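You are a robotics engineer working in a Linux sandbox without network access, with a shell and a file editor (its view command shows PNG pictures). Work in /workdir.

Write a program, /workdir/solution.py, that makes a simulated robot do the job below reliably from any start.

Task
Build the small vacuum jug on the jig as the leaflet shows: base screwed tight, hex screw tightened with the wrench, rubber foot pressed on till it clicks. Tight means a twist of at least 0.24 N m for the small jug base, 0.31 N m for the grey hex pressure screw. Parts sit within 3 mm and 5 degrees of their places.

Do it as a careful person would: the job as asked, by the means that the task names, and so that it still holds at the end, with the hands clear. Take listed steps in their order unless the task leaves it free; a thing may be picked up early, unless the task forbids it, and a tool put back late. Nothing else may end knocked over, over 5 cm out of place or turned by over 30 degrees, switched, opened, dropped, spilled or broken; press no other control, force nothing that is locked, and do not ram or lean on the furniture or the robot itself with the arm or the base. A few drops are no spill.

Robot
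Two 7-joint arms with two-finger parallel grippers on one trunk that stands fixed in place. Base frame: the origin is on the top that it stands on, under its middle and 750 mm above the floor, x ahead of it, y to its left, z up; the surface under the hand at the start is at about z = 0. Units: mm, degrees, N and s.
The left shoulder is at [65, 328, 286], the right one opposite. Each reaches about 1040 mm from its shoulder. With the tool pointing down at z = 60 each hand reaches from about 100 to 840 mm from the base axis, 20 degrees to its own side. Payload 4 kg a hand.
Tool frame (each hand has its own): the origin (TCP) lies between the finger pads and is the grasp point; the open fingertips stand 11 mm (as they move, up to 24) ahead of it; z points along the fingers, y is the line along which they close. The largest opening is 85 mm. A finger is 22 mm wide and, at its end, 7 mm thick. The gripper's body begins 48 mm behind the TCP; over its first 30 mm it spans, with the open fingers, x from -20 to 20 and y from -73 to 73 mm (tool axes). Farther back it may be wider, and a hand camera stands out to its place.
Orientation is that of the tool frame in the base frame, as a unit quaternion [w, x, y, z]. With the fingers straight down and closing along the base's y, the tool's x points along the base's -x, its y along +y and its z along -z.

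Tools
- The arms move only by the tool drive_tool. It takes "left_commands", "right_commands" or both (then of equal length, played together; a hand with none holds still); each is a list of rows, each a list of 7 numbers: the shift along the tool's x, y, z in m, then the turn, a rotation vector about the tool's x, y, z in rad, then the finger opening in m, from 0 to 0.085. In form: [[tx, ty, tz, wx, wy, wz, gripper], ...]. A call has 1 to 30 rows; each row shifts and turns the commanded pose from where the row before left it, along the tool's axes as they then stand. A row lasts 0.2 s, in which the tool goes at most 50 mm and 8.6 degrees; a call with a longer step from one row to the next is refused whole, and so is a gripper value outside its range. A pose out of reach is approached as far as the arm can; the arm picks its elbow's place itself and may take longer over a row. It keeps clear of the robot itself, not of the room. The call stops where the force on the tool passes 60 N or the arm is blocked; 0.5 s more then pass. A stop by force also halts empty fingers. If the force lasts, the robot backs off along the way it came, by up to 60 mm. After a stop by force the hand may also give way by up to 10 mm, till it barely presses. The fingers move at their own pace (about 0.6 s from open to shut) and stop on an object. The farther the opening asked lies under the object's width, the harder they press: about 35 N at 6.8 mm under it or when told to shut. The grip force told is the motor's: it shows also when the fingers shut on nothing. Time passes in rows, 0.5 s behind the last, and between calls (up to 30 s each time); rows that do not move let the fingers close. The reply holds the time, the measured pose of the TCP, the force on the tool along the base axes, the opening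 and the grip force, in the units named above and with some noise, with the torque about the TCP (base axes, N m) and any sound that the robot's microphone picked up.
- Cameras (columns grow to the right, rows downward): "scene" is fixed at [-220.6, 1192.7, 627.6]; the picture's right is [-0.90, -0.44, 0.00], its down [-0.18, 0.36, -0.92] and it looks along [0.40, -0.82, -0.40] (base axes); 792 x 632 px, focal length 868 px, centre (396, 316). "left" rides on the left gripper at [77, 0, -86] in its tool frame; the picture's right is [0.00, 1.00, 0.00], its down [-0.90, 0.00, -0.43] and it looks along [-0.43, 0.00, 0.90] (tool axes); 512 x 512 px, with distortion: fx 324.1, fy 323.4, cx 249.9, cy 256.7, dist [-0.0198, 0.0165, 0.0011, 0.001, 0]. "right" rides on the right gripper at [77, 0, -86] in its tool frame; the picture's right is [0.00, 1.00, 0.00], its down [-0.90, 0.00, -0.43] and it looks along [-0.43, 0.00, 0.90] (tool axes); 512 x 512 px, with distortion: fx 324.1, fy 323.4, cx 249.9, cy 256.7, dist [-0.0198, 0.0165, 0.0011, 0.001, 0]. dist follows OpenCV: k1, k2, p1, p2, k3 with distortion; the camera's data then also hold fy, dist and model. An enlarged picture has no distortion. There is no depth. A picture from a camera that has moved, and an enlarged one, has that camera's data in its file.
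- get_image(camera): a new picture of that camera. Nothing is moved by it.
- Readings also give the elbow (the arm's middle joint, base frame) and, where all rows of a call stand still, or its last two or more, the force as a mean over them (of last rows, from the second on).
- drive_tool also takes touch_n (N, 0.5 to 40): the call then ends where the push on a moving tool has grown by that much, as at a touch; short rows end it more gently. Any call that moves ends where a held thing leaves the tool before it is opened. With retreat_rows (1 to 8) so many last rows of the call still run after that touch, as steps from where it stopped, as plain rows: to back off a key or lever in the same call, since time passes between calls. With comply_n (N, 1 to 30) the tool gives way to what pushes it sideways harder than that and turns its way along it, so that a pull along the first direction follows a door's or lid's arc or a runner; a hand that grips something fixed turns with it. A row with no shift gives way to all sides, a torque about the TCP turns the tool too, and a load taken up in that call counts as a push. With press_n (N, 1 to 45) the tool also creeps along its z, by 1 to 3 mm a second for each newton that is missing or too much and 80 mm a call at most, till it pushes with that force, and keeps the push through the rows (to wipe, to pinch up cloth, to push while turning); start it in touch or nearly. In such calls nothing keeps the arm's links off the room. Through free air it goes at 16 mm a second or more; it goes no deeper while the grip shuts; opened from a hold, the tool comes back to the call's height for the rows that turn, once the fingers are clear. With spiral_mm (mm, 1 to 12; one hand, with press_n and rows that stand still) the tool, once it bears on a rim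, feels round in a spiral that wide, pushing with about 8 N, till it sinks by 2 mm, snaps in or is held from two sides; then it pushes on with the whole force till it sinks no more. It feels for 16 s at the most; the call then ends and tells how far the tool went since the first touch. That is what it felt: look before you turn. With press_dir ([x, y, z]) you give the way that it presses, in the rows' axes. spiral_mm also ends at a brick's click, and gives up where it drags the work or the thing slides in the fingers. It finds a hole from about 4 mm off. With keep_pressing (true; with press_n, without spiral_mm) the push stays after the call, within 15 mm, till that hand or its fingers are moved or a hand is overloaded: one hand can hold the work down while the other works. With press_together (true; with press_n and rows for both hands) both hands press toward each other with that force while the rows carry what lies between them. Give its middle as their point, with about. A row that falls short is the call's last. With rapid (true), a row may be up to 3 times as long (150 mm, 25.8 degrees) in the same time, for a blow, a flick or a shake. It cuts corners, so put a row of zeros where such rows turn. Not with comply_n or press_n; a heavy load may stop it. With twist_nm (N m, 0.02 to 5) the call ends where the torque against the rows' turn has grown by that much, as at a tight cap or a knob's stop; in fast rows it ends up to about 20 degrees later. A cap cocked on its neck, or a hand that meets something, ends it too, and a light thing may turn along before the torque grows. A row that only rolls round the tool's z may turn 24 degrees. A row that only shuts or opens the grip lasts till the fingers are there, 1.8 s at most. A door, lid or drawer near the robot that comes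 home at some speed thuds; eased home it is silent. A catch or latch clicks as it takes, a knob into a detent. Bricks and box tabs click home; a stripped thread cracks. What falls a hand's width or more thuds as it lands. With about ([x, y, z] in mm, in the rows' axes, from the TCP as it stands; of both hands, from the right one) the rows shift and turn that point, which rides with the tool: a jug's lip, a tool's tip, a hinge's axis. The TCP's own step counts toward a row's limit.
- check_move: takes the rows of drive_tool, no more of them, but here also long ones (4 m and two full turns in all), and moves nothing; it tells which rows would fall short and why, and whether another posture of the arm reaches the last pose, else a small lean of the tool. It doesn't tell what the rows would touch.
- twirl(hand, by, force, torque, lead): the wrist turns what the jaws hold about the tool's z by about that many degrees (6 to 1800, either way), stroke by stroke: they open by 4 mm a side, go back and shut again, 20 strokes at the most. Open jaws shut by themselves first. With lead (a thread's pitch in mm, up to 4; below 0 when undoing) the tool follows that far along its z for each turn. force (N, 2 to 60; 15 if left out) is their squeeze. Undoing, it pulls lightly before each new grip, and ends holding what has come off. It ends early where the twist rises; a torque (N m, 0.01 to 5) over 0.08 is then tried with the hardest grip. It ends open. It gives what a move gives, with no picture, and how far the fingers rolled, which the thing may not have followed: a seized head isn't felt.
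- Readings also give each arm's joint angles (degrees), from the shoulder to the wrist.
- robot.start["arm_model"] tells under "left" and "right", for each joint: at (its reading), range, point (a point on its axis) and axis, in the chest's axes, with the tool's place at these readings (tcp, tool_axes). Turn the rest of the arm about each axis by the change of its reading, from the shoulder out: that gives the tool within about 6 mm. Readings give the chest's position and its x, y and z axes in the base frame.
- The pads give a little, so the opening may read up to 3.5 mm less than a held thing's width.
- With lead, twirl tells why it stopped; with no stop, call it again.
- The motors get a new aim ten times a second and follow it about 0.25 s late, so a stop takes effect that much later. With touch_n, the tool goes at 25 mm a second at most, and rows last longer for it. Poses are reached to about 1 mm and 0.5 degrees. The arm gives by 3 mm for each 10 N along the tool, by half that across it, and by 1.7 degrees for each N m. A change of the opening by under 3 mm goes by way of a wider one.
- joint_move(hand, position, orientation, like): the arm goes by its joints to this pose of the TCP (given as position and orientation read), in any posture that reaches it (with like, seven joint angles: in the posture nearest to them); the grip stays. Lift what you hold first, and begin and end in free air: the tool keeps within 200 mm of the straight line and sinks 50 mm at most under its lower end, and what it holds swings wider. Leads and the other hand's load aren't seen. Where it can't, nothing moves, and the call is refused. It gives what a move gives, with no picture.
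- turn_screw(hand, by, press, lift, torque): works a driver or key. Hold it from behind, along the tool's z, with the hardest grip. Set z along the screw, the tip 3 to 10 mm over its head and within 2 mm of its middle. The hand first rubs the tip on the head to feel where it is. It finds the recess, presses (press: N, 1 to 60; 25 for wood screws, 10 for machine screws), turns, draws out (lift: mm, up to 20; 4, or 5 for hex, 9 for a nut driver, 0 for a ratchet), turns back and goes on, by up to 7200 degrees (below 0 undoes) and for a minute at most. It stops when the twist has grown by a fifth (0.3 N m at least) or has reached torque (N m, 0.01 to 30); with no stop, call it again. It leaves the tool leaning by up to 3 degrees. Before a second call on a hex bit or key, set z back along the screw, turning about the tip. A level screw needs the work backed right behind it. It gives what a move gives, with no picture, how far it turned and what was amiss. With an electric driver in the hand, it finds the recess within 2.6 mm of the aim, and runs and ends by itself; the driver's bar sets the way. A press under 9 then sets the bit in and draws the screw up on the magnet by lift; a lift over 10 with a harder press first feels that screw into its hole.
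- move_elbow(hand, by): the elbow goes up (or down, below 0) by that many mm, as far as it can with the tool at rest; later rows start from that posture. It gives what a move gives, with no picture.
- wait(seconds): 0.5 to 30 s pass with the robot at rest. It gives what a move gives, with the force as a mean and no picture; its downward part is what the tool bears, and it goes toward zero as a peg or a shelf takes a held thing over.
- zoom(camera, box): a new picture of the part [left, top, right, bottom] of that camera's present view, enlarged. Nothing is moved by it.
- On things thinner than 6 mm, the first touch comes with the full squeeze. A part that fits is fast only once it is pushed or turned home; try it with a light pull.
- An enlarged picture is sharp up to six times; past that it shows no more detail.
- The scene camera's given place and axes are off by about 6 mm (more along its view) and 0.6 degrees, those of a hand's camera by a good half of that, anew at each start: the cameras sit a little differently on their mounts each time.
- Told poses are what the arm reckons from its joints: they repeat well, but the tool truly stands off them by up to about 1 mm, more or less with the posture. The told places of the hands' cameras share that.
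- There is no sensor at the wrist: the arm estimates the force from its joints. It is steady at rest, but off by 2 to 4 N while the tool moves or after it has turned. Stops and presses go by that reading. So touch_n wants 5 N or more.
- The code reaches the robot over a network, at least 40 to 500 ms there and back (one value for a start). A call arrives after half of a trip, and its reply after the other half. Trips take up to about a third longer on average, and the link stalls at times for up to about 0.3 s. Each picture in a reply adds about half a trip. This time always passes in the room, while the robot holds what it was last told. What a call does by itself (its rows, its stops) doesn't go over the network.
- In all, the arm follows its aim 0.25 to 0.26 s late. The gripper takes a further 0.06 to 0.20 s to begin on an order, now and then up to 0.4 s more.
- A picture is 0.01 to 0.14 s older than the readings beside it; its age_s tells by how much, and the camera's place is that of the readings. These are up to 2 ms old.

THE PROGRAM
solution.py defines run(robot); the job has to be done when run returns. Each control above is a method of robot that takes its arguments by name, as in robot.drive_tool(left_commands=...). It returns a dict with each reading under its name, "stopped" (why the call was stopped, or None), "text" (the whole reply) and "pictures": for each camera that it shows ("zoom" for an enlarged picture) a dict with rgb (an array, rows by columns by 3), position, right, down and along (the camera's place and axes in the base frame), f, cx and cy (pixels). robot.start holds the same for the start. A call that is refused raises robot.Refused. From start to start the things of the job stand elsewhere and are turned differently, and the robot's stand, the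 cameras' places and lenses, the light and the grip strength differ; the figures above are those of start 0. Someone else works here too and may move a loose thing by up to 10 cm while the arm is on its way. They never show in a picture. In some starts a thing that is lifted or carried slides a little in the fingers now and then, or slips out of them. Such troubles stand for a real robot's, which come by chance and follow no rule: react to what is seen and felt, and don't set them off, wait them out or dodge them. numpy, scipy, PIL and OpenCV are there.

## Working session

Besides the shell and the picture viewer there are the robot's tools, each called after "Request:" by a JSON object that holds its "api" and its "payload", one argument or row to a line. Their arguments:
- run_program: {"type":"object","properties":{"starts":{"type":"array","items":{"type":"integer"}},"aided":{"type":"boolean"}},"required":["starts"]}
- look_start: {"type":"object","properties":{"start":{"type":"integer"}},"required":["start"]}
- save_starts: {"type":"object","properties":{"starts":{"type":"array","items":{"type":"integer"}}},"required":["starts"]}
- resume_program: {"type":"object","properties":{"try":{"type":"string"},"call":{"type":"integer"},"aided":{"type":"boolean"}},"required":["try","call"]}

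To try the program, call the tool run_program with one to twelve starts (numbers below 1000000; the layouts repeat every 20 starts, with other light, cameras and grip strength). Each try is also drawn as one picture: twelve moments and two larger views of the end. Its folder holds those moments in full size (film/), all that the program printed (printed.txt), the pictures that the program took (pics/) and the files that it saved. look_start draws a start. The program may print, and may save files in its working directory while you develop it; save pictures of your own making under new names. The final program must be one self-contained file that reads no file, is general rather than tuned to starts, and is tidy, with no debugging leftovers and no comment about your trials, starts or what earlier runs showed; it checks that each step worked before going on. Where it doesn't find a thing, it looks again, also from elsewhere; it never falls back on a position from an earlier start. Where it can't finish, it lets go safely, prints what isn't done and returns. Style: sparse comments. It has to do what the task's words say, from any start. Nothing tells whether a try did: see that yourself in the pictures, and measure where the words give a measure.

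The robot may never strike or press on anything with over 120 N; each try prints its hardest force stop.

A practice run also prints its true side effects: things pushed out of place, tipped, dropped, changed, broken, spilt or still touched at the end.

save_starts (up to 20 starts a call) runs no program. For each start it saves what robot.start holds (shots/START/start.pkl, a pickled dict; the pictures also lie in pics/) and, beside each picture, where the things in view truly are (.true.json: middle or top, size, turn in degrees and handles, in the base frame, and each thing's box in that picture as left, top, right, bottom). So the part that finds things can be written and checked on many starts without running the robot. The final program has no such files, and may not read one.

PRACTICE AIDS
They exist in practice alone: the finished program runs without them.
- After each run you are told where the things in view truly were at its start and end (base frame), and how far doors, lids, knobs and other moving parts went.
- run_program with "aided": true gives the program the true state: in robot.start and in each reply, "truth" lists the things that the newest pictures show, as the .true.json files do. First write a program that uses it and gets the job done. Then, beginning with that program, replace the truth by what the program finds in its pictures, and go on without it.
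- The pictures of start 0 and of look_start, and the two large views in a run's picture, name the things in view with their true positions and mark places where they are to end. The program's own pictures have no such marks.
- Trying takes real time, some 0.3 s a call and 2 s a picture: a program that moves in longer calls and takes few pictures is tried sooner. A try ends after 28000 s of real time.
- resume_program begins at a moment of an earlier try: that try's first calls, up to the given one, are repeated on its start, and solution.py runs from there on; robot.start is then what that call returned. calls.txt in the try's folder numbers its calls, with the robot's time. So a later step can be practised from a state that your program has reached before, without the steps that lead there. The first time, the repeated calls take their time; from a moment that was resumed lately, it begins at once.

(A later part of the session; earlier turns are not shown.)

```bash
cd /workdir && wc -l src/*.py dev/*.py && cat src/a_geo.py src/b_shapes.py
```

```text
   78 src/a_geo.py
   80 src/b_shapes.py
  227 src/c_vision.py
  199 src/d_arm.py
  389 src/e_job.py
   17 dev/ba.py
   25 dev/e1.py
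   16 dev/e2.py
   29 dev/e3.py
   22 dev/e4.py
   10 dev/e5.py
   13 dev/e6.py
   28 dev/h.py
  130 dev/lib0.py
   20 dev/meas.py
   82 dev/shim.py
    3 dev/show.py
   12 dev/t_cal.py
   12 dev/t_det.py
   16 dev/t_mounts.py
   25 dev/t_plan.py
   22 dev/util.py
   55 dev/vis0.py
 1510 total
"""Builds the small vacuum jug on its jig. Lengths in mm, angles in degrees, poses as 4 x 4 matrices."""
from dataclasses import dataclass
from functools import cached_property
from itertools import product

import cv2
import numpy as np
from numpy.linalg import inv, norm
from scipy.ndimage import maximum_filter1d, uniform_filter1d
from scipy.optimize import least_squares
from scipy.spatial.transform import Rotation


# Geometry

def shift(x=0.0, y=0.0, z=0.0):
    pose = np.eye(4)
    pose[:3, 3] = x, y, z
    return pose


def turn(x=0.0, y=0.0, z=0.0):
    pose = np.eye(4)
    pose[:3, :3] = cv2.Rodrigues(np.radians([x, y, z]))[0]
    return pose


def origin(pose):
    return pose[:3, 3]


def heading(vector):
    return np.degrees(np.arctan2(vector[1], vector[0]))


def yaw_of(pose):
    return heading(pose[:, 1]) - 90


def wrap(angle, period=360):
    return (angle + period / 2) % period - period / 2


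def placed(pose, points):
    return np.asarray(points, float) @ pose[:3, :3].T + origin(pose)


def nudged(pose, step):
    """Shifts a pose and turns it about its own origin, both in base axes."""
    return shift(*(origin(pose) + step[:3])) @ turn(*step[3:6]) @ shift(*-origin(pose)) @ pose


def step_between(first, second):
    spin = Rotation.from_matrix(second[:3, :3] @ first[:3, :3].T).as_rotvec(degrees=True)
    return np.r_[origin(second) - origin(first), spin]


def ramp(value, zero, one):
    return np.clip((value - zero) / (one - zero), 0, 1)


def hoop(radius, z, count=48):
    angle = np.linspace(0, 2 * np.pi, count, endpoint=False)
    return np.c_[radius * np.cos(angle), radius * np.sin(angle), np.full(count, z)]


def disc(radius, z):
    return np.vstack([hoop(radius, z, 12), hoop(radius / 2, z, 6)])


def lathe(*profile, count=48):
    return np.vstack([hoop(radius, z, count) for radius, z in profile])


def lattice(*axes):
    return np.stack(np.meshgrid(*axes, indexing="ij"), -1).reshape(-1, len(axes)).astype(float)


# What things look like

@dataclass
class Shape:
    """A thing standing on its origin: convex solids, rims seen from above, and spots with their colours."""
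    solids: list
    rims: list
    spots: list
    period: int = 0


HANDLE = np.array([[x, y, z] for x in (-7, 7) for y, z in
                   ((28, 3), (50, 5), (60, 12), (63.5, 25), (62, 45), (54, 65), (37, 85))])
SPOUT = np.array([[side * x, y, z] for side in (-1, 1) for x, y, z in ((9, -26, 0), (5, -36, 0), (2, -38.5, 0), (3, -28, 22))])
BAR = placed(shift(z=65) @ turn(y=90), lathe(*[(7, z) for z in range(-100, 101, 10)], count=24))
PINS = np.array([[-11.8, 42.3, 0], [11.8, 42.3, 0]])
PLATE_X, PLATE_Y = (-54.5, 54.5), (-59.4, 74.4)

SHAPES = {
    "jig": Shape(
        [lattice(PLATE_X, PLATE_Y, [9.5])],
        [hoop(5, 124)],
        [("pale", lattice((-46, -20, 20, 46), (-51, -15, 20, 66), [10])),
         ("-pale", np.vstack([lattice((-64, 64), (-45, 7, 60), [10]), lattice((-40, 0, 40), (-69, 84), [10])])),
         ("blue", PINS + [0, 0, 24])], 360),
    "shell": Shape(
        [lathe((28, 0), (36, 88), (36, 92), (32, 106)), HANDLE, SPOUT],
        [hoop(30.5, 106)],
        [("dark", np.vstack([hoop(27, 106, 12), disc(22, 30)])), ("black", disc(26, 106)),
         ("-dark", hoop(55, 70, 16)), ("dark", np.array([[0, 46, 70], [0, 56, 50], [0, 59, 30], [0, 52, 10]]))], 360),
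    "ring": Shape(
        [lathe((21.5, 0), (21.5, 6))],
        [hoop(12.25, 6)],
        [("pale", hoop(17, 6, 12)), ("-pale", disc(6, 6))]),
    "liner": Shape(
        [lathe((17, 14), (26, 32), (28.5, 42), (28.5, 102), (26.5, 111), (21, 118), (13, 122)),
         lathe((16, 0), (16, 14))],
        [hoop(3.6, 127)],
        [("pale", disc(18, 119)), ("-plain", disc(12, 121)), ("-pale", hoop(40, 105, 16))]),
    "cushion": Shape(
        [lathe((21.5, 0), (21.5, 8), (17.5, 15))],
        [hoop(17.5, 15)],
        [("red", disc(15, 14)), ("bench", hoop(32, 7, 16))]),
    "base": Shape(
        [lathe((36, 0), (36, 16), (34, 34), (30, 46), (26, 52)), lathe((25.5, 52), (25.5, 72), (24.5, 75))],
        [hoop(22.7, 75), hoop(9.5, 69)],
        [("charcoal", np.vstack([hoop(19, 75, 10), hoop(30, 15, 10)])), ("-dark", hoop(48, 30, 16))]),
    "screw": Shape(
        [lathe((15.6, 9), (15.6, 22), count=6)],
        [hoop(15.6, 22, 6)],
        [("pale", disc(9, 22)), ("bench", hoop(25, 15, 16))], 60),
    "wrench": Shape(
        [BAR, lathe((21.3, 0), (21.3, 28)), lathe((18.3, 28), (18.3, 61))],
        [],
        [("pale", lattice(np.linspace(-92, 92, 14), [0], [66])),
         ("-pale", np.vstack([lattice((-80, -45, 45, 80), (-18, 18), [65]), lattice((-112, 112), (-3, 3), [65])]))],
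        180),
    "foot": Shape(
        [lathe((29, 0), (29, 19), (27.5, 22))],
        [hoop(27.5, 22)],
        [("pale", disc(23, 22)), ("plain", disc(14, 22)), ("bench", hoop(40, 11, 16))]),
}

LYING = shift(z=28.5) @ turn(y=90) @ shift(z=-66)
LYING_SPOTS = [
    ("pale", np.vstack([lattice([-24], (-10, 0, 10), (45, 65, 85, 105)), lattice([-14], [0], (8, 20))])),
    ("-plain", lattice([-24], (-10, 0, 10), (45, 75, 105))),
    ("-pale", np.vstack([lattice([0], (-38, 38), (45, 75, 105)), lattice([0], (-27, 27), (5, 130)), [[0, 0, -12]]]))]


def stances(name):
    """The ways a thing may rest, each as its pose at the base origin, its spots and its period of turning."""
    shape = SHAPES[name]
    yield np.eye(4), shape.spots, shape.period
    if name == "ring":
        yield shift(z=34), shape.spots + [("blue", disc(6, 8))], 0
    if name == "liner":
        yield LYING, LYING_SPOTS, 360
```

```bash
cd /workdir && cat src/c_vision.py src/d_arm.py
```

```text
# Vision

SHOULDERS = {"left": np.array([60, 330, 285.8]), "right": np.array([60, -330, 285.8])}
BENCH_X, BENCH_Y = np.arange(-60, 680, 4), np.arange(-640, 720, 4)
BENCH = lattice(BENCH_X, BENCH_Y, [0])


def fingertip(opening):
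    """How far the fingertips stand ahead of the TCP."""
    return float(np.interp(opening, [0, 27, 43, 58, 72, 85], [24, 23.3, 21.8, 19.3, 15.7, 11]))


def robot_solids(tool, opening):
    yield placed(tool, lattice((-40, 22), (-75, 75), [-58]))
    for side in (-1, 1):
        tip = lattice((-12, 12), side * (opening / 2 + np.array([-1, 9])), [fingertip(opening) + 1])
        root = lattice((-13, 13), side * (opening / 2 + np.array([-4, 16])), [-52])
        yield placed(tool, np.vstack([tip, root]))
    for shoulder in SHOULDERS.values():
        yield lathe((50, 0), (55, 330)) + shoulder * [1, 1, 0]
    yield np.vstack([lathe((52, 0), (52, 45)), lattice((-115, 68), (-30, 30), [105])])


class View:
    """A picture without distortion from a hand camera, whose told place is corrected by mount."""

    def __init__(self, picture, mount, tool, opening):
        self.rgb = picture["rgb"].astype(np.float32)
        self.focal = picture["f"]
        self.centre = np.array([picture["cx"], picture["cy"]]) - 0.5
        self.told = shift(*picture["position"])
        axes = np.c_[picture["right"], picture["down"], picture["along"]]
        self.told[:3, :3] = Rotation.from_matrix(axes).as_matrix()
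        self.remount(mount)
        self.soft = cv2.GaussianBlur(16 * np.sqrt(self.rgb + 4), (0, 0), 1)
        self.clear = np.ones(self.rgb.shape[:2], np.float32)
        for solid in robot_solids(tool, opening):
            if placed(self.inward, solid)[:, 2].min() > 5:
                cv2.fillConvexPoly(self.clear, cv2.convexHull(self.project(solid).astype(np.int32)), 0)

    def remount(self, mount):
        self.inward = inv(self.told @ shift(*mount[:3]) @ turn(*mount[3:]))

    def project(self, points):
        seen = placed(self.inward, points)
        return self.centre + self.focal * seen[..., :2] / np.maximum(seen[..., 2:], 5)

    @staticmethod
    def sample(image, pixels):
        """Reads an image at an array of rows of pixels; outside it reads 0."""
        chunks = np.array_split(np.clip(pixels, -9, 9999).astype(np.float32), len(pixels) // 30000 + 1)
        return np.concatenate([cv2.remap(image, chunk, None, cv2.INTER_LINEAR) for chunk in chunks])

    @cached_property
    def colours(self):
        smooth = cv2.GaussianBlur(self.rgb, (0, 0), 1)
        red, green, blue = cv2.split(np.log(smooth + 8))
        warm, cool = red - green, blue - green
        bench = ramp(warm, -0.1, -0.18) * ramp(cool, 0.08, 0)
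        level = smooth[..., 1] / (np.median(smooth[bench > 0.9, 1]) if bench.mean() > 0.1 else 75)
        grey = ramp(abs(warm), 0.2, 0.11) * ramp(cool, 0.28, 0.16)
        black = ramp(level, 0.42, 0.25)
        rough = cv2.blur(abs(green - cv2.blur(green, (7, 7))), (7, 7))
        maps = {"bench": bench * (1 - black), "pale": grey * ramp(level, 0.85, 1.25), "black": black,
                "charcoal": grey * ramp(level, 1.2, 0.9) * ramp(level, 0.12, 0.25),
                "dark": np.maximum(black, grey * ramp(level, 1.2, 0.9)), "red": ramp(warm, 0.5, 0.68),
                "blue": cv2.dilate(ramp(cool, 0.18, 0.3), np.ones((5, 5))), "plain": ramp(rough, 0.035, 0.015)}
        return {**maps, **{"-" + name: 1 - image for name, image in maps.items()}}

    def outline(self, shape, pose):
        """The shape's visible edges: points in its own frame, their pixels and their normals in the picture."""
        covered = np.zeros_like(self.clear)
        loops = []
        for solid in shape.solids:
            pixels = self.project(placed(pose, solid)).astype(np.float32)
            order = cv2.convexHull(pixels, returnPoints=False)[:, 0]
            cv2.fillConvexPoly(covered, pixels[order].round().astype(np.int32), 1)
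            loops.append(solid[order])
        outer = self.clear * (1 - cv2.erode(covered, np.ones((5, 5))))
        found = []
        for loop, shown in [(loop, outer) for loop in loops] + [(rim, self.clear) for rim in shape.rims]:
            loop = np.vstack([loop, loop[:1]])
            sides = np.diff(self.project(placed(pose, loop)), axis=0)
            run = np.r_[0, np.cumsum(norm(sides, axis=1) + 1e-6)]
            stops = np.linspace(0, run[-1], int(np.clip(run[-1] / 5, 16, 200)) + 2)[1:-1]
            points = np.stack([np.interp(stops, run, column) for column in loop.T], 1)
            along = sides[np.searchsorted(run, stops) - 1]
            normals = along[:, ::-1] * [1, -1] / (norm(along, axis=1, keepdims=True) + 1e-9)
            pixels = self.project(placed(pose, points))
            keep = self.sample(shown, pixels[None])[0] > 0.99
            found.append(np.c_[points, pixels, normals][keep & (abs(pixels - 255.5) < 250).all(1)])
        return np.split(np.vstack(found), [3, 5], axis=1)

    def contrast(self, pixels, normals, reach):
        """Edge strength from 0 to 1 along each normal, at half-pixel steps from -reach to reach."""
        spots = pixels[:, None] + np.arange(-reach - 0.5, reach + 0.6, 0.5)[:, None] * normals[:, None]
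        shades = self.sample(self.soft, np.clip(spots, 0, len(self.soft) - 1))
        slope = np.square(shades[:, 2:] - shades[:, :-2]).sum(2) ** 0.75
        return slope / (slope + 12)


def colour_match(views, spots, pose, offsets):
    """How well the views show the spots' colours, for the pose shifted by each of the offsets."""
    total, count = np.zeros(len(offsets)), np.full(len(offsets), 0.4)
    for view in views:
        middle = placed(pose, spots[0][1]).mean(0) + offsets
        seen = np.flatnonzero(view.sample(view.clear, view.project(middle)[:, None]) > 0.5)
        if not len(seen):
            continue
        score, weight = 1, 1
        for colour, points in spots:
            pixels = view.project(offsets[seen, None] + placed(pose, points))
            clear = view.sample(view.clear, pixels)
            share = (view.sample(view.colours[colour], pixels) * clear).sum(1) / (clear.sum(1) + 1e-3)
            score, weight = score * (0.05 + 0.95 * share), np.minimum(weight, clear.mean(1))
        total[seen] += score * weight ** 2
        count[seen] += weight ** 2
    return total / count


def edge_match(views, shape, pose, spread):
    """Lays the outline on the edges within the spread of a pose; returns that pose and its score."""
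    free = np.flatnonzero(spread)
    probes = np.diag(np.array(spread, float))[free]
    slopes, outlines = [], []
    for view in views:
        points, pixels, normals = view.outline(shape, pose)
        if len(points) >= 12:
            moved = [view.project(placed(nudged(pose, probe / 50), points)) - pixels for probe in probes]
            slopes.append(50 * (np.array(moved) * normals).sum(2))
            outlines.append((view, pixels, normals))
    if not slopes:
        return pose, 0.0
    slopes = np.hstack(slopes)
    reach = int(min(abs(slopes).sum(0).max(), 120)) + 8
    contrast = np.vstack([view.contrast(pixels, normals, reach) for view, pixels, normals in outlines])
    contrast -= uniform_filter1d(contrast, 33)
    rows = np.arange(len(contrast))
    grid = lattice(*[np.linspace(-1, 1, (41, 25, 13, 7, 5)[len(free) - 1])] * len(free))
    pitch = np.diff(np.unique(grid))[0]
    best = np.zeros(len(free))
    for scale in (1, 0.35, 0.12, 0.04):
        blurred = maximum_filter1d(contrast, 2 * int(scale * pitch * np.median(norm(slopes, axis=0)) * 0.7) + 1)
        trials = best + scale * grid
        index = np.clip(2 * (trials @ slopes + reach), 0, contrast.shape[1] - 1.001)
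        low = index.astype(int)
        scores = (blurred[rows, low] * (low + 1 - index) + blurred[rows, low + 1] * (index - low)).mean(1)
        best = trials[scores.argmax()]
    return nudged(pose, best @ probes), float(scores.max())


def fit(views, shape, pose, spread):
    pose, _ = edge_match(views, shape, pose, spread)
    return edge_match(views, shape, pose, np.multiply(spread, 0.25))


def refit(views, name, pose, reach, doubt=0):
    """Fits a resting thing anew, within reach of the pose and turned from it by up to doubt."""
    shape = SHAPES[name]
    spread = [reach, reach, 0, 0, 0, 9 if shape.period or pose[2, 2] < 0.5 else 0]
    if doubt:
        pose, _ = edge_match(views, shape, pose, spread)
        turned = [edge_match(views, shape, pose @ turn(z=yaw), [2, 2, 0, 0, 0, 9]) for yaw in range(-doubt, doubt, 15)]
        pose, _ = max(turned, key=lambda match: match[1])
    return fit(views, shape, pose, spread)


def candidates(views, name, places):
    """Where among the places a thing may be, as (score, pose), best first."""
    found = []
    for rest, spots, period in stances(name):
        colour, points = spots[0]
        core = placed(rest, points)[::3] * ([0.15, 0.15, 1] if period else 1)
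        likely = places[colour_match(views, [(colour, core)], np.eye(4), places) > 0.25]
        if not len(likely):
            continue
        poses = [turn(z=yaw) @ rest for yaw in range(0, period if period > 60 else 1, 8)]
        scores = np.array([colour_match(views, spots, pose, likely) for pose in poses])
        for _ in range(4):
            which, where = np.unravel_index(scores.argmax(), scores.shape)
            if scores[which, where] < 0.1:
                break
            scores[:, norm(likely - likely[where], axis=1) < 20] = 0
            pose, edges = refit(views, name, shift(*likely[where]) @ poses[which], 7, {"screw": 30, "shell": 180}.get(name, 0))
            found.append((edges * colour_match(views, spots, pose, np.zeros((1, 3)))[0], pose))
    return sorted(found, key=lambda item: -item[0])


def calibrate(views, jig):
    """Solves a camera's mounting error together with the jig's pose."""
    plate = Shape(SHAPES["jig"].solids, [], [])

    def state(values):
        for view in views:
            view.remount(values[:6])
        return nudged(jig, [*values[6:8], 0, 0, 0, values[8]])

    def misses(values):
        pose = state(values)
        off = [((view.project(placed(pose, points)) - edges) * normals).sum(1) for view, points, edges, normals in marks]
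        return np.concatenate(off + [values[:6] * [0.3, 0.3, 0.2, 3, 3, 3]])

    values = np.zeros(9)
    for shape, reach in ((plate, 30), (plate, 10), (SHAPES["jig"], 5), (SHAPES["jig"], 2)):
        pose, marks = state(values), []
        for view in views:
            points, pixels, normals = view.outline(shape, pose)
            offsets = view.contrast(pixels, normals, reach).argmax(1) / 2 - reach
            marks.append((view, points, pixels + offsets[:, None] * normals, normals))
        values = least_squares(misses, values, loss="cauchy", f_scale=max(0.7, reach / 4), max_nfev=30).x
    return values[:6], state(values)


def clutter(views):
    """Points as high as whatever covers the bench may be, judged by their distance from bare bench."""
    cells = lattice(BENCH_X[::3], BENCH_Y[::3], [0])
    seen, bare = np.zeros((2, len(cells)), bool)
    for view in views:
        pixels = view.project(cells)[:, None]
        shown = view.sample(view.clear, pixels)[:, 0] > 0.9
        seen |= shown
        bare |= shown & (view.sample(view.colours["bench"], pixels)[:, 0] > 0.5)
    covered = (~bare).reshape(len(BENCH_X[::3]), -1).astype(np.uint8)
    cells[:, 2] = np.minimum(24 * cv2.distanceTransform(covered, cv2.DIST_L2, 5).ravel() - 12, 270)
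    return cells[seen & ~bare]


# Arms

UPPER_ARM, FOREARM, HAND = 420.8, 314.4, 309.7
WIDE_OPEN = 85
CAMERA = shift(77, 0, -86) @ turn(y=-25.5) @ turn(z=90)
ROBOT = np.vstack([lathe((62, 900), (25, 900)) + shoulder * [1, 1, 0] for shoulder in SHOULDERS.values()]
                  + [hoop(52, 45), lattice(range(-115, 70, 10), (-30, 0, 30), [110])]
                  + [hoop(22, z, 12) + [10 - 0.23 * z, 0, 0] for z in range(150, 800, 50)])


class Trouble(Exception):
    """A step did not work out and may be tried again."""


class Lost(Trouble):
    """The held thing has left the fingers."""


def pointing(yaw, lean=0.0):
    """The tool turned downward; a positive lean lowers its camera's side."""
    return turn(z=yaw) @ turn(y=180 - lean)


def clearance(tool, opening, obstacles):
    """The gap between the hand, taken as spheres, and obstacle points that each stand for a column."""
    tip, half = fingertip(opening), opening / 2
    finger = np.array([[-6, half + 3, tip - 5, 5], [6, half + 3, tip - 5, 5], [0, half + 4, tip - 24, 12],
                       [0, half + 12, tip - 48, 17], [0, 32 + half / 2, -63, 21]])
    body = np.array([[0, 0, -80, 27], [0, 0, -115, 46], [0, 0, -170, 48], [0, 0, -235, 50], [0, 0, -HAND, 65],
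                     [78, 0, -98, 26], [60, 0, -160, 40]])
    spheres = np.vstack([finger, finger * [1, -1, 1, 1], body])
    centres = placed(tool, spheres[:, :3])
    apart = centres[:, None] - obstacles
    apart[..., 2] = np.maximum(apart[..., 2], 0)
    over_bench = centres[-len(body):, 2] - body[:, 3]
    return min((norm(apart, axis=2).min(1) - spheres[:, 3]).min(), over_bench.min())


class Arm:
    def __init__(self, robot, side):
        self.robot, self.side = robot, side
        self.shoulder = SHOULDERS[side]
        self.outward = 1 if side == "left" else -1
        self.lens = robot.start["pictures"][side]
        self.mount = np.zeros(6)
        self.jig = None
        self.jaws = WIDE_OPEN
        self.load_width = None
        self.heard = ""
        self.note(robot.start)

    def note(self, reply):
        self.tool = shift(*reply[f"{self.side}_position"])
        self.tool[:3, :3] = Rotation.from_quat(np.roll(reply[f"{self.side}_orientation"], -1)).as_matrix()
        self.opening = reply[f"{self.side}_opening"]
        self.twist = reply[f"{self.side}_moment"][2]
        self.joints = reply[f"{self.side}_joint angles"]
        self.heard += "".join(line for line in reply["text"].splitlines() if line.startswith("heard"))

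    def facing(self, point):
        """The tool's yaw over a point at which the wrist is in the middle of its roll."""
        return heading(point - self.shoulder) + 180

    def posture(self, tool):
        wrist = placed(tool, [0, 0, -HAND]) - self.shoulder
        bend = np.arccos(np.clip((wrist @ wrist - UPPER_ARM ** 2 - FOREARM ** 2) / (2 * UPPER_ARM * FOREARM), -1, 1))
        rise = np.arctan2(norm(wrist[:2]), wrist[2]) - np.arctan2(np.sin(bend), UPPER_ARM / FOREARM + np.cos(bend))
        rise, bend = np.degrees([rise, bend])
        rest = inv(turn(z=heading(wrist)) @ turn(y=rise + bend)) @ tool @ turn(z=180)
        swivel, pitch, roll = Rotation.from_matrix(rest[:3, :3]).as_euler("ZYZ", degrees=True)
        return [-self.outward * heading(wrist), rise, 0.0, bend, self.outward * swivel, pitch, self.outward * roll]

    def polar(self, tool):
        """The wrist's bearing and distance from the shoulder, and the tool's height, roll and lean."""
        wrist = placed(tool, [0, 0, -HAND]) - self.shoulder
        roll = wrap(yaw_of(tool) - heading(wrist) - 180)
        return np.array([heading(wrist), norm(wrist[:2]), tool[2, 3], roll, -np.degrees(np.arcsin(tool[2, 0]))])

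    def from_polar(self, bearing, distance, height, roll=0.0, lean=0.0):
        tool = pointing(bearing + 180 + roll, lean)
        x, y, _ = self.shoulder + placed(turn(z=bearing), [distance, 0, 0]) + HAND * tool[:3, 2]
        return shift(x, y, height) @ tool

    def strain(self, tool):
        """How awkward a pose is for the arm; infinite if out of its reach."""
        bearing, distance, _, roll, lean = self.polar(tool)
        _, _, _, bend, swivel, pitch, _ = self.posture(tool)
        if not (28 < bend < 141 and pitch < 112 and abs(swivel) < 110 and abs(roll) < 130
                and distance > 130 and abs(bearing) < 115):
            return np.inf
        return ((distance - 380) / 150) ** 2 + (roll / 80) ** 4 + abs(lean) / 8

    def drive(self, path, pace=40.0, spin=8.0, **options):
        """Goes through the poses, by at most pace and spin a row; tells whether something stopped it."""
        rows, at = [], self.tool
        for goal in path:
            step = step_between(at, goal)
            count = int(max(norm(step[:3]) / pace, norm(step[3:]) / spin)) + 1
            for _ in range(count):
                row = step_between(np.eye(4), inv(at) @ nudged(at, step / count))
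                rows.append(np.r_[row[:3] / 1000, np.radians(row[3:]), self.jaws / 1000].tolist())
                at = nudged(at, step / count)
        for first in range(0, len(rows), 30):
            reply = self.robot.drive_tool(**{f"{self.side}_commands": rows[first:first + 30]}, **options)
            self.note(reply)
            if self.load_width and self.opening < self.load_width - 6:
                self.load_width = None
                raise Lost("it slipped out of the fingers")
            if reply["stopped"]:
                return True
        return False

    def reach(self, goal, path=(), **options):
        """Like drive, but corrects what is left over and insists on arriving."""
        stopped = self.drive([*path, goal], **options)
        if not stopped and norm(step_between(self.tool, goal)) > 1.5:
            self.drive([goal], **options)
        if norm(step_between(self.tool, goal)) > 4:
            raise Trouble(f"the {self.side} hand did not get where it was sent")

    def rise(self, height, **options):
        if self.tool[2, 3] < height - 2:
            self.drive([shift(z=height - self.tool[2, 3]) @ self.tool], **options)

    def travel(self, goal, height):
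        """Goes up to the height, swings about the shoulder and comes down on the goal."""
        self.rise(height)
        start, end = self.polar(self.tool), self.polar(goal)
        end[2] = max(end[2], height)
        span = abs(end - start)
        count = int(max(np.hypot(span[0] * 9, norm(span[1:3])) / 36, (span[0] + span[3] + span[4]) / 7.5)) + 2
        self.reach(goal, [self.from_polar(*point) for point in np.linspace(start, end, count)[1:]])

    def roll_to(self, goal):
        self.drive([self.tool @ turn(z=part * (self.polar(self.tool)[3] - self.polar(goal)[3])) for part in (0.5, 1)],
                   spin=23)

    def set_jaws(self, opening):
        self.jaws = float(np.clip(opening, 0, WIDE_OPEN))
        self.note(self.robot.drive_tool(**{f"{self.side}_commands": [[0.0] * 6 + [self.jaws / 1000]]}))

    def close_on(self, width):
        self.set_jaws(width - 10)
        if abs(self.opening - width) > 2.5:
            self.set_jaws(width + 16)
            raise Trouble("the fingers did not close on it")
        self.load_width = width

    def let_go(self):
        width, self.load_width = self.load_width, None
        self.set_jaws(width + 12)

    def steady_twist(self):
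        readings = []
        for _ in range(2):
            self.note(self.robot.wait(seconds=0.5))
            readings.append(self.twist)
        return np.mean(readings)

    def look(self, point=None, radius=None):
        """The camera's whole view, or the part of it around a point."""
        half, middle = 256, np.array([256, 256])
        if point is not None:
            seen = placed(inv(self.tool @ CAMERA), point)
            half = int(np.clip(self.lens["f"] * radius / seen[2], 60, 256))
            middle = self.lens["f"] * seen[:2] / seen[2] + [self.lens["cx"], self.lens["cy"]]
        middle = np.clip(middle, half, 512 - half).astype(int)
        reply = self.robot.zoom(camera=self.side, box=np.r_[middle - half, middle + half].tolist())
        return View(reply["pictures"]["zoom"], self.mount, self.tool, self.opening)

    def lookout(self, bearing, distance=256, height=390):
        return self.from_polar(self.outward * bearing, distance, height, lean=-10)

    def unfold(self):
        """Brings the arm from any high pose to its parking place, elbow up."""
        bearing, distance, _, roll, lean = self.polar(self.tool)
        self.drive([self.from_polar(bearing, min(distance, 340), 400, roll, lean)])
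        goal = self.lookout(30)
        quaternion = np.roll(Rotation.from_matrix(goal[:3, :3]).as_quat(), 1)
        try:
            self.note(self.robot.joint_move(hand=self.side, position=origin(goal).tolist(),
                                            orientation=quaternion.tolist(), like=np.array(self.posture(goal)).tolist()))
        except self.robot.Refused:
            self.travel(goal, 390)

    def park(self):
        if norm(step_between(self.tool, self.lookout(30))) > 10:
            self.travel(self.lookout(30), 280)
            if abs(self.joints[2]) > 25:
                self.unfold()

    def sweep(self, bearings=(-72, -38, -4, 30), **stand):
        self.jaws, views = WIDE_OPEN, []
        for bearing in bearings:
            self.travel(self.lookout(bearing, **stand), 300)
            views.append(self.look())
        return views
```

```bash
cd /workdir && cat src/e_job.py
```

```text
# The job

@dataclass
class Part:
    width: float  # between the pads
    hold: float  # of the fingertips over its bottom
    height: float
    radius: float
    entry: float  # of its bottom where it meets the jug
    seat: float  # of its bottom once it is set down
    pitch: float = 0.0
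    tight: float = 0.0  # N m


PARTS = {
    "shell": Part(71.5, 79, 106, 64, 124, 10),
    "ring": Part(42.9, -3, 6, 22, 127, 120.5),
    "liner": Part(56.5, 90, 132, 29, 124, 29),
    "cushion": Part(42.9, 2, 15, 22, 161, 152),
    "base": Part(51.5, 55, 75, 36, 167, 112, pitch=3, tight=0.24),
    "screw": Part(27.3, 12.5, 22, 16, 181, 171, pitch=2),
    "wrench": Part(36.2, 32, 72, 100, 192, 175.5, tight=0.31),
    "foot": Part(58, 2, 22, 29, 189, 174),
}
PECKS = lattice(*[np.linspace(-3, 3, 25)] * 2)


def grasp(name, pose, yaw, lean=0.0):
    """The tool's pose for holding a part."""
    part = PARTS[name]
    tip = fingertip(part.width)
    if pose[2, 2] < 0.5:
        return shift(*placed(pose, [0, 0, 103 if lean else 70])) @ pointing(yaw, lean) @ shift(z=8 - tip)
    slant = np.sin(np.radians(lean))
    hold = max(part.hold, 1.5 - pose[2, 3]) + 11 * abs(slant) * (1 - abs(slant))
    return shift(*placed(pose, [0, 0, hold])) @ pointing(yaw, lean) @ shift(-11 * slant, 0, -tip)


def grasps(name, pose, upright=True):
    if pose[2, 2] < 0.5:
        choices = [(0, -45), (0, -38)] if upright else [(0, 0), (180, 0)]
    else:
        turns = {"shell": [a + b for a in (-90, 90) for b in range(-40, 41, 10)], "screw": range(0, 360, 60),
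                 "wrench": (0, 180)}.get(name, range(0, 360, 15))
        choices = product(turns, (0, 10, 20, -10, -20) if name == "wrench" else (0, 10, 20, 28, 35, -15))
    return [grasp(name, pose, yaw_of(pose) + yaw, lean) for yaw, lean in choices]


class Job:
    def __init__(self, robot):
        self.arms = [Arm(robot, side) for side in SHOULDERS]
        self.things = {}
        self.clutter = np.zeros((0, 3))
        self.skyline = 135
        self.held = self.grip = self.source = None

    def use(self, arm):
        if arm is not self.arm:
            self.arm.park()
        self.arm = arm
        return arm

    # Finding things

    def survey(self):
        for arm in self.arms:
            arm.unfold()
        sweeps = [self.use(arm).sweep() for arm in self.arms]
        views = sum(sweeps, [])
        if not self.spot("jig", views):
            self.search("jig")
        for arm, sweep in zip(self.arms[::-1], sweeps[::-1]):
            self.measure_jig(self.use(arm), sweep)
        self.clutter = clutter(views)
        for name in ("cushion", "base", "shell", "foot", "screw", "ring", "wrench", "liner"):
            self.spot(name, views)
        for name in set(self.things) - {"ring"}:
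            body = cv2.convexHull(self.body(name)[:, :2].astype(np.float32))
            self.clutter = self.clutter[[cv2.pointPolygonTest(body, (x, y), True) < -12 for x, y, _ in self.clutter]]

    def measure_jig(self, arm, sweep):
        post, views = origin(self.things["jig"]), list(sweep)
        for roll, height, back in ((-110, 300, 30), (-35, 215, 45), (35, 300, 10), (110, 215, 45)):
            arm.travel(shift(*post[:2], height) @ pointing(arm.facing(post) + roll) @ shift(-back), 215)
            views.append(arm.look(post + [0, 0, 30], 105))
        arm.mount, arm.jig = calibrate(views, self.things["jig"])
        self.things["jig"] = arm.jig

    def spot(self, name, views):
        free = np.ones((len(BENCH_X), len(BENCH_Y)), np.uint8)
        taken = [self.body(other) for other in self.things if other != name]
        taken += [point + lattice((-7, 7), (-7, 7), [0]) for point in self.clutter if point[2] > 80]
        for points in taken:
            cells = (points[:, 1::-1] - [BENCH_Y[0], BENCH_X[0]]) / 4
            cv2.fillConvexPoly(free, cv2.convexHull(cells.round().astype(np.int32)), 0)
        found = candidates(views, name, BENCH[free.ravel() > 0])
        if found and found[0][0] > 0.05:
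            self.things[name] = found[0][1]
        return name in self.things

    def search(self, name):
        """Looks for a thing around where it was last, then over the whole bench from other places."""
        last = self.things.pop(name, None)
        if last is not None:
            arm, views = self.arm, []
            away = origin(last) - arm.shoulder
            distance = np.clip(norm(away[:2]), 240, 560)
            arm.jaws = WIDE_OPEN
            for side, roll in ((-90, -30), (0, 0), (90, 30)):
                arm.travel(arm.from_polar(heading(away) + np.degrees(side / distance), distance, 330, roll), 300)
                views.append(arm.look())
            if self.spot(name, views):
                return
        views = []
        for stand in ({"distance": 290}, {"bearings": (-85, -55, -20, 15, 50), "distance": 180, "height": 430}):
            for arm in self.arms:
                views += self.use(arm).sweep(**stand)
            if self.spot(name, views):
                return
        raise Trouble(f"the {name} is nowhere to be seen")

    def sight(self, name, reach=6, doubt=0):
        """Measures a thing from close by; tells whether it is still where it was thought to be."""
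        part, pose = PARTS[name], self.things[name]
        view = self.arm.look(placed(pose, [0, 0, 0.7 * part.height]), max(part.radius, 0.5 * part.height) + 15)
        pose, score = refit([view], name, pose, reach, doubt)
        if score > 0.15:
            self.things[name] = pose
        return score > 0.15

    def body(self, name):
        return placed(self.things[name], np.vstack(SHAPES[name].solids + SHAPES[name].rims))

    def obstacles(self, name):
        points = np.vstack([ROBOT, self.clutter] + [self.body(other) for other in self.things if other != name])
        points = points[np.argsort(-points[:, 2])]
        points = points[np.unique((points[:, :2] / 4).round(), axis=0, return_index=True)[1]]
        if name == "ring":
            points = points[norm(points[:, :2] - origin(self.things[name])[:2], axis=1) > 50]
        return points

    # Handling

    def cost(self, arm, name, tool, obstacles):
        part = PARTS[name]
        aloft = shift(z=self.skyline + part.hold + 45 - tool[2, 3]) @ tool
        strain = (arm.strain(tool) + arm.strain(aloft)) / 2
        if strain == np.inf:
            return strain
        near = obstacles[norm(obstacles[:, :2] - origin(tool)[:2], axis=1) < 350]
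        return strain + (max(14 - clearance(tool, min(part.width + 14, WIDE_OPEN), near), 0) / 3) ** 2

    def plan(self, name, tools, targets, shunned):
        """Chooses the arm, the part's pose in the tool and the target that are easiest together."""
        pose, obstacles = self.things[name], self.obstacles(name)
        around_jug = obstacles[norm(obstacles[:, :2] - origin(self.things["jig"])[:2], axis=1) > 70]
        picks = [(self.cost(arm, name, tool, obstacles)
                  + 20 * sum(arm is other and norm(step_between(tool, tried)) < 25 for other, tried in shunned), arm, tool)
                 for arm, tool in product(self.arms, tools)]
        best, choice = np.inf, None
        for cost, arm, tool in sorted(picks, key=lambda pick: pick[0]):
            if cost >= best:
                break
            for target in targets(arm):
                total = cost + self.cost(arm, name, target @ inv(pose) @ tool, around_jug)
                if total < best:
                    best, choice = total, (arm, inv(tool) @ pose, target)
        if choice is None:
            raise Trouble(f"the {name} is out of reach")
        return best, *choice

    def pick(self, name, targets, upright=True):
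        """Takes a part from the bench, wherever it has got to; returns the target chosen for it."""
        part, shunned = PARTS[name], []
        for _ in range(8):
            if name not in self.things:
                self.search(name)
            expected = self.things[name]
            _, arm, self.grip, target = self.plan(name, grasps(name, expected, upright), targets, shunned)
            tool = expected @ inv(self.grip)
            self.use(arm).jaws = WIDE_OPEN
            try:
                arm.travel(shift(z=part.height - part.hold + 45) @ tool, self.skyline + 55)
                if not self.sight(name):
                    self.search(name)
                    continue
                if norm(step_between(expected, self.things[name])) > 7:
                    continue
                tool = self.things[name] @ inv(self.grip)
                arm.jaws = min(part.width + 14, WIDE_OPEN)
                arm.reach(shift(z=part.height - part.hold + 8) @ tool, pace=12)
                arm.reach(tool, pace=5, touch_n=7)
                arm.close_on(part.width)
            except Trouble:
                shunned.append((arm, tool))
                continue
            self.held, self.source = name, self.things[name]
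            self.grip = inv(arm.tool) @ self.source
            self.grip[1, 3] = 0
            arm.rise(arm.tool[2, 3] + 20, pace=7)
            return target
        raise Trouble(f"the {name} could not be picked up")

    def check_grip(self):
        """Measures how the part sits in the fingers, since it may have slid."""
        arm, part, shape = self.arm, PARTS[self.held], SHAPES[self.held]
        pose = arm.tool @ self.grip
        view = arm.look(placed(pose, [0, 0, 0.6 * part.height]), part.radius + 20)
        near, near_score = fit([view], shape, pose, [1.5, 1.5, 0, 0, 0, 3 if shape.period else 0])
        far, far_score = fit([view], shape, shift(z=-6) @ pose, [3, 3, 9, 0, 0, 3 if shape.period else 0])
        self.grip = inv(arm.tool) @ (far if far_score > 1.15 * near_score else near)

    def carry(self, pose):
        """Brings the held part to a pose, over everything that stands on the bench."""
        arm = self.arm
        hang = max(arm.tool[2, 3] - (arm.tool @ self.grip)[2, 3], (pose @ inv(self.grip))[2, 3] - pose[2, 3], 30)
        arm.travel(pose @ inv(self.grip), self.skyline + 25 + hang)

    def release(self):
        arm, part = self.arm, PARTS[self.held]
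        self.things[self.held], self.held = arm.tool @ self.grip, None
        arm.let_go()
        arm.rise(arm.tool[2, 3] + part.height - part.hold + 20, pace=15)

    def set_down(self, pose):
        name = self.held
        self.carry(shift(z=35) @ pose)
        self.arm.drive([shift(z=-3) @ pose @ inv(self.grip)], pace=2.5, touch_n=5)
        self.release()
        self.things[name] = pose

    def lower(self, target, slack=2.5):
        """Feels the held part down onto its seat, trying the likeliest spot nearby wherever it catches."""
        arm, part = self.arm, PARTS[self.held]
        seated = target @ inv(self.grip)
        gap = part.entry - part.seat
        odds = np.exp(-0.4 * norm(PECKS, axis=1) ** 2)
        arm.reach(shift(z=gap + 12) @ seated, pace=20)
        for _ in range(10):
            goal = shift(*PECKS[odds.argmax()]) @ seated
            arm.drive([shift(z=gap + 3) @ goal], pace=5)
            if not (gap > 30 and arm.drive([shift(z=14) @ goal], pace=4, touch_n=6)):
                arm.drive([shift(z=-3) @ goal], pace=1.5, touch_n=5)
            *touched, gap = origin(arm.tool @ self.grip) - origin(target)
            if gap < slack:
                return True
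            odds *= 0.05 + 0.95 * ramp(norm(PECKS - touched, axis=1), 0.4, 1.1)
            arm.drive([shift(z=5) @ arm.tool], pace=5)
        return False

    def seats(self, name):
        """The poses in which an arm may set a part on the jig."""
        def targets(arm):
            period = {"shell": 360, "wrench": 60}.get(name, 20)
            yaw = yaw_of(self.things["screw"] if name == "wrench" else arm.jig)
            return [shift(*origin(arm.jig)[:2], PARTS[name].seat) @ turn(z=yaw + k) for k in range(0, 360, period)]
        return targets

    def aim(self, target, mate):
        """Holds the part beside the jug, looks at both and returns the target centred on the mating part."""
        name, part = self.held, PARTS[self.held]
        aside = [0, 0, 0] if mate is None else [35, 50, 0] if name == "wrench" else [part.radius + 25, 0, 0]
        aside = placed(turn(z=yaw_of(target @ inv(self.grip))), aside)
        self.carry(shift(*aside[:2], part.entry - part.seat + 30) @ target)
        self.check_grip()
        if mate is None or not self.sight(mate, 3):
            return target
        spin = wrap(yaw_of(self.things[mate]) - yaw_of(target), 60) if name == "wrench" else 0
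        return nudged(target, [*(origin(self.things[mate]) - origin(target))[:2], 0, 0, 0, spin])

    def on_jug(self, name):
        """Looks down on the jug and tells whether the part sits in its place."""
        arm, post = self.arm, origin(self.arm.jig)
        self.things[name] = shift(*post[:2], 23 if name == "ring" else PARTS[name].seat) @ turn(z=yaw_of(self.things[name]))
        height = max(self.skyline, PARTS[name].seat + PARTS[name].height) + 50
        arm.jaws = WIDE_OPEN
        for roll in (np.clip(arm.polar(arm.tool)[3], -100, 100), 50, -50):
            arm.travel(shift(*post[:2], height) @ pointing(arm.facing(post) + roll) @ shift(-55), height)
            if self.sight(name, 3, 30 if SHAPES[name].period else 0):
                return True
        return False

    def put_on(self, name, mate=None):
        part = PARTS[name]
        target = self.pick(name, self.seats(name))
        if name == "ring":
            self.arm.reach(self.aim(target, mate) @ inv(self.grip), pace=3, touch_n=5)
        elif not any(self.lower(self.aim(target, mate)) for _ in range(3)):
            raise Trouble(f"the {name} does not go into its place")
        self.release()
        self.on_jug(name)
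        self.skyline = max(self.skyline, part.seat + part.height)

    def make_room(self, name):
        """Lays a lying part where the hand can take it at a slant, to stand it up."""
        obstacles, pose = self.obstacles(name), self.things[name]

        def cost(spot):
            return min(self.cost(arm, name, tool, obstacles) for arm, tool in product(self.arms, grasps(name, spot)))

        if cost(pose) > 15:
            spots = [shift(*point) @ turn(z=yaw) @ LYING for point in lattice(range(150, 560, 40), range(-500, 600, 40))
                     if norm(obstacles[:, :2] - point, axis=1).min() > 85 for yaw in range(0, 360, 30)]
            spots = sorted(spots, key=cost)[:12]
            self.set_down(self.pick(name, lambda arm: spots, upright=False))

    def stroke(self, name):
        """Takes a fresh grip and turns a part clockwise; returns the twist that it ended with."""
        arm, part, pose = self.arm, PARTS[name], self.things[name]
        yaw = arm.facing(origin(pose)) + 120
        spare = (yaw - yaw_of(pose)) % SHAPES[name].period if SHAPES[name].period else 0
        tool = grasp(name, pose, yaw - spare)
        above = shift(z=part.height - part.hold + 8) @ tool
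        arm.jaws = part.width + 14
        arm.rise(above[2, 3], pace=20)
        arm.roll_to(tool)
        arm.reach(above, pace=20)
        arm.reach(tool, pace=5, touch_n=7)
        arm.close_on(part.width)
        idle, turned, sweep, tight = arm.twist, 0, 240 - spare, False

        def wound(angle):
            return nudged(tool, [0, 0, -1.2 - part.pitch * angle / 360 if part.pitch else 0, 0, 0, -angle])

        while turned < sweep - 8 and not tight:
            steps = np.linspace(turned, sweep, int((sweep - turned) / 7) + 2)[1:]
            if arm.drive([wound(angle) for angle in steps], twist_nm=0.5):
                for _ in range(8):
                    arm.drive([arm.tool @ turn(z=2)])
                    tight = arm.twist - idle > part.tight + 0.3
                    if tight:
                        break
            turned += max(wrap(yaw_of(wound(turned + 120)) - yaw_of(arm.tool)) + 120, 2)
        self.things[name] = nudged(pose, [0, 0, -part.pitch * turned / 360, 0, 0, -turned])
        loaded = arm.steady_twist()
        arm.let_go()
        return turned, loaded - arm.steady_twist()

    def tighten(self, name):
        for _ in range(9):
            _, twist = self.stroke(name)
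            if twist > PARTS[name].tight + 0.1:
                return
        raise Trouble(f"turning the {name} meets no resistance")

    def feel_top(self, name, opening):
        """Rests the fingertips on a part on the jig and returns their height."""
        arm, pose = self.arm, self.things[name]
        top = placed(pose, [0, 0, PARTS[name].height + fingertip(opening)])
        tool = shift(*top) @ pointing(arm.facing(top) + np.clip(arm.polar(arm.tool)[3], -100, 100))
        arm.travel(shift(z=12) @ tool, top[2] + 12)
        arm.set_jaws(opening)
        arm.drive([shift(z=-8) @ tool], pace=1.5, touch_n=5)
        return arm.tool[2, 3] - fingertip(opening)

    # The leaflet's steps

    def build(self):
        self.survey()
        self.put_on("shell")
        self.put_on("ring")
        if self.things["liner"][2, 2] < 0.5:
            self.make_room("liner")
        self.put_on("liner")
        self.put_on("cushion")
        self.put_on("base", "shell")
        self.tighten("base")
        self.things["base"][2, 3] = 106
        self.feel_top("base", 42)
        self.put_on("screw", "base")
        self.stroke("screw")
        self.put_on("wrench", "screw")
        self.tighten("wrench")
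        home = self.source
        self.set_down(self.pick("wrench", lambda arm: [home @ turn(z=180), home]))
        self.skyline = 195
        self.things["screw"][2, 3] = 166.6
        self.put_on("foot", "base")
        self.feel_top("foot", 20)
        for force in (15, 25, 35):
            if "snap" not in self.arm.heard:
                self.arm.drive([self.arm.tool] * 8, press_n=force)
        self.feel_top("foot", 20)
        self.arm.park()


def run(robot):
    Job(robot).build()
```

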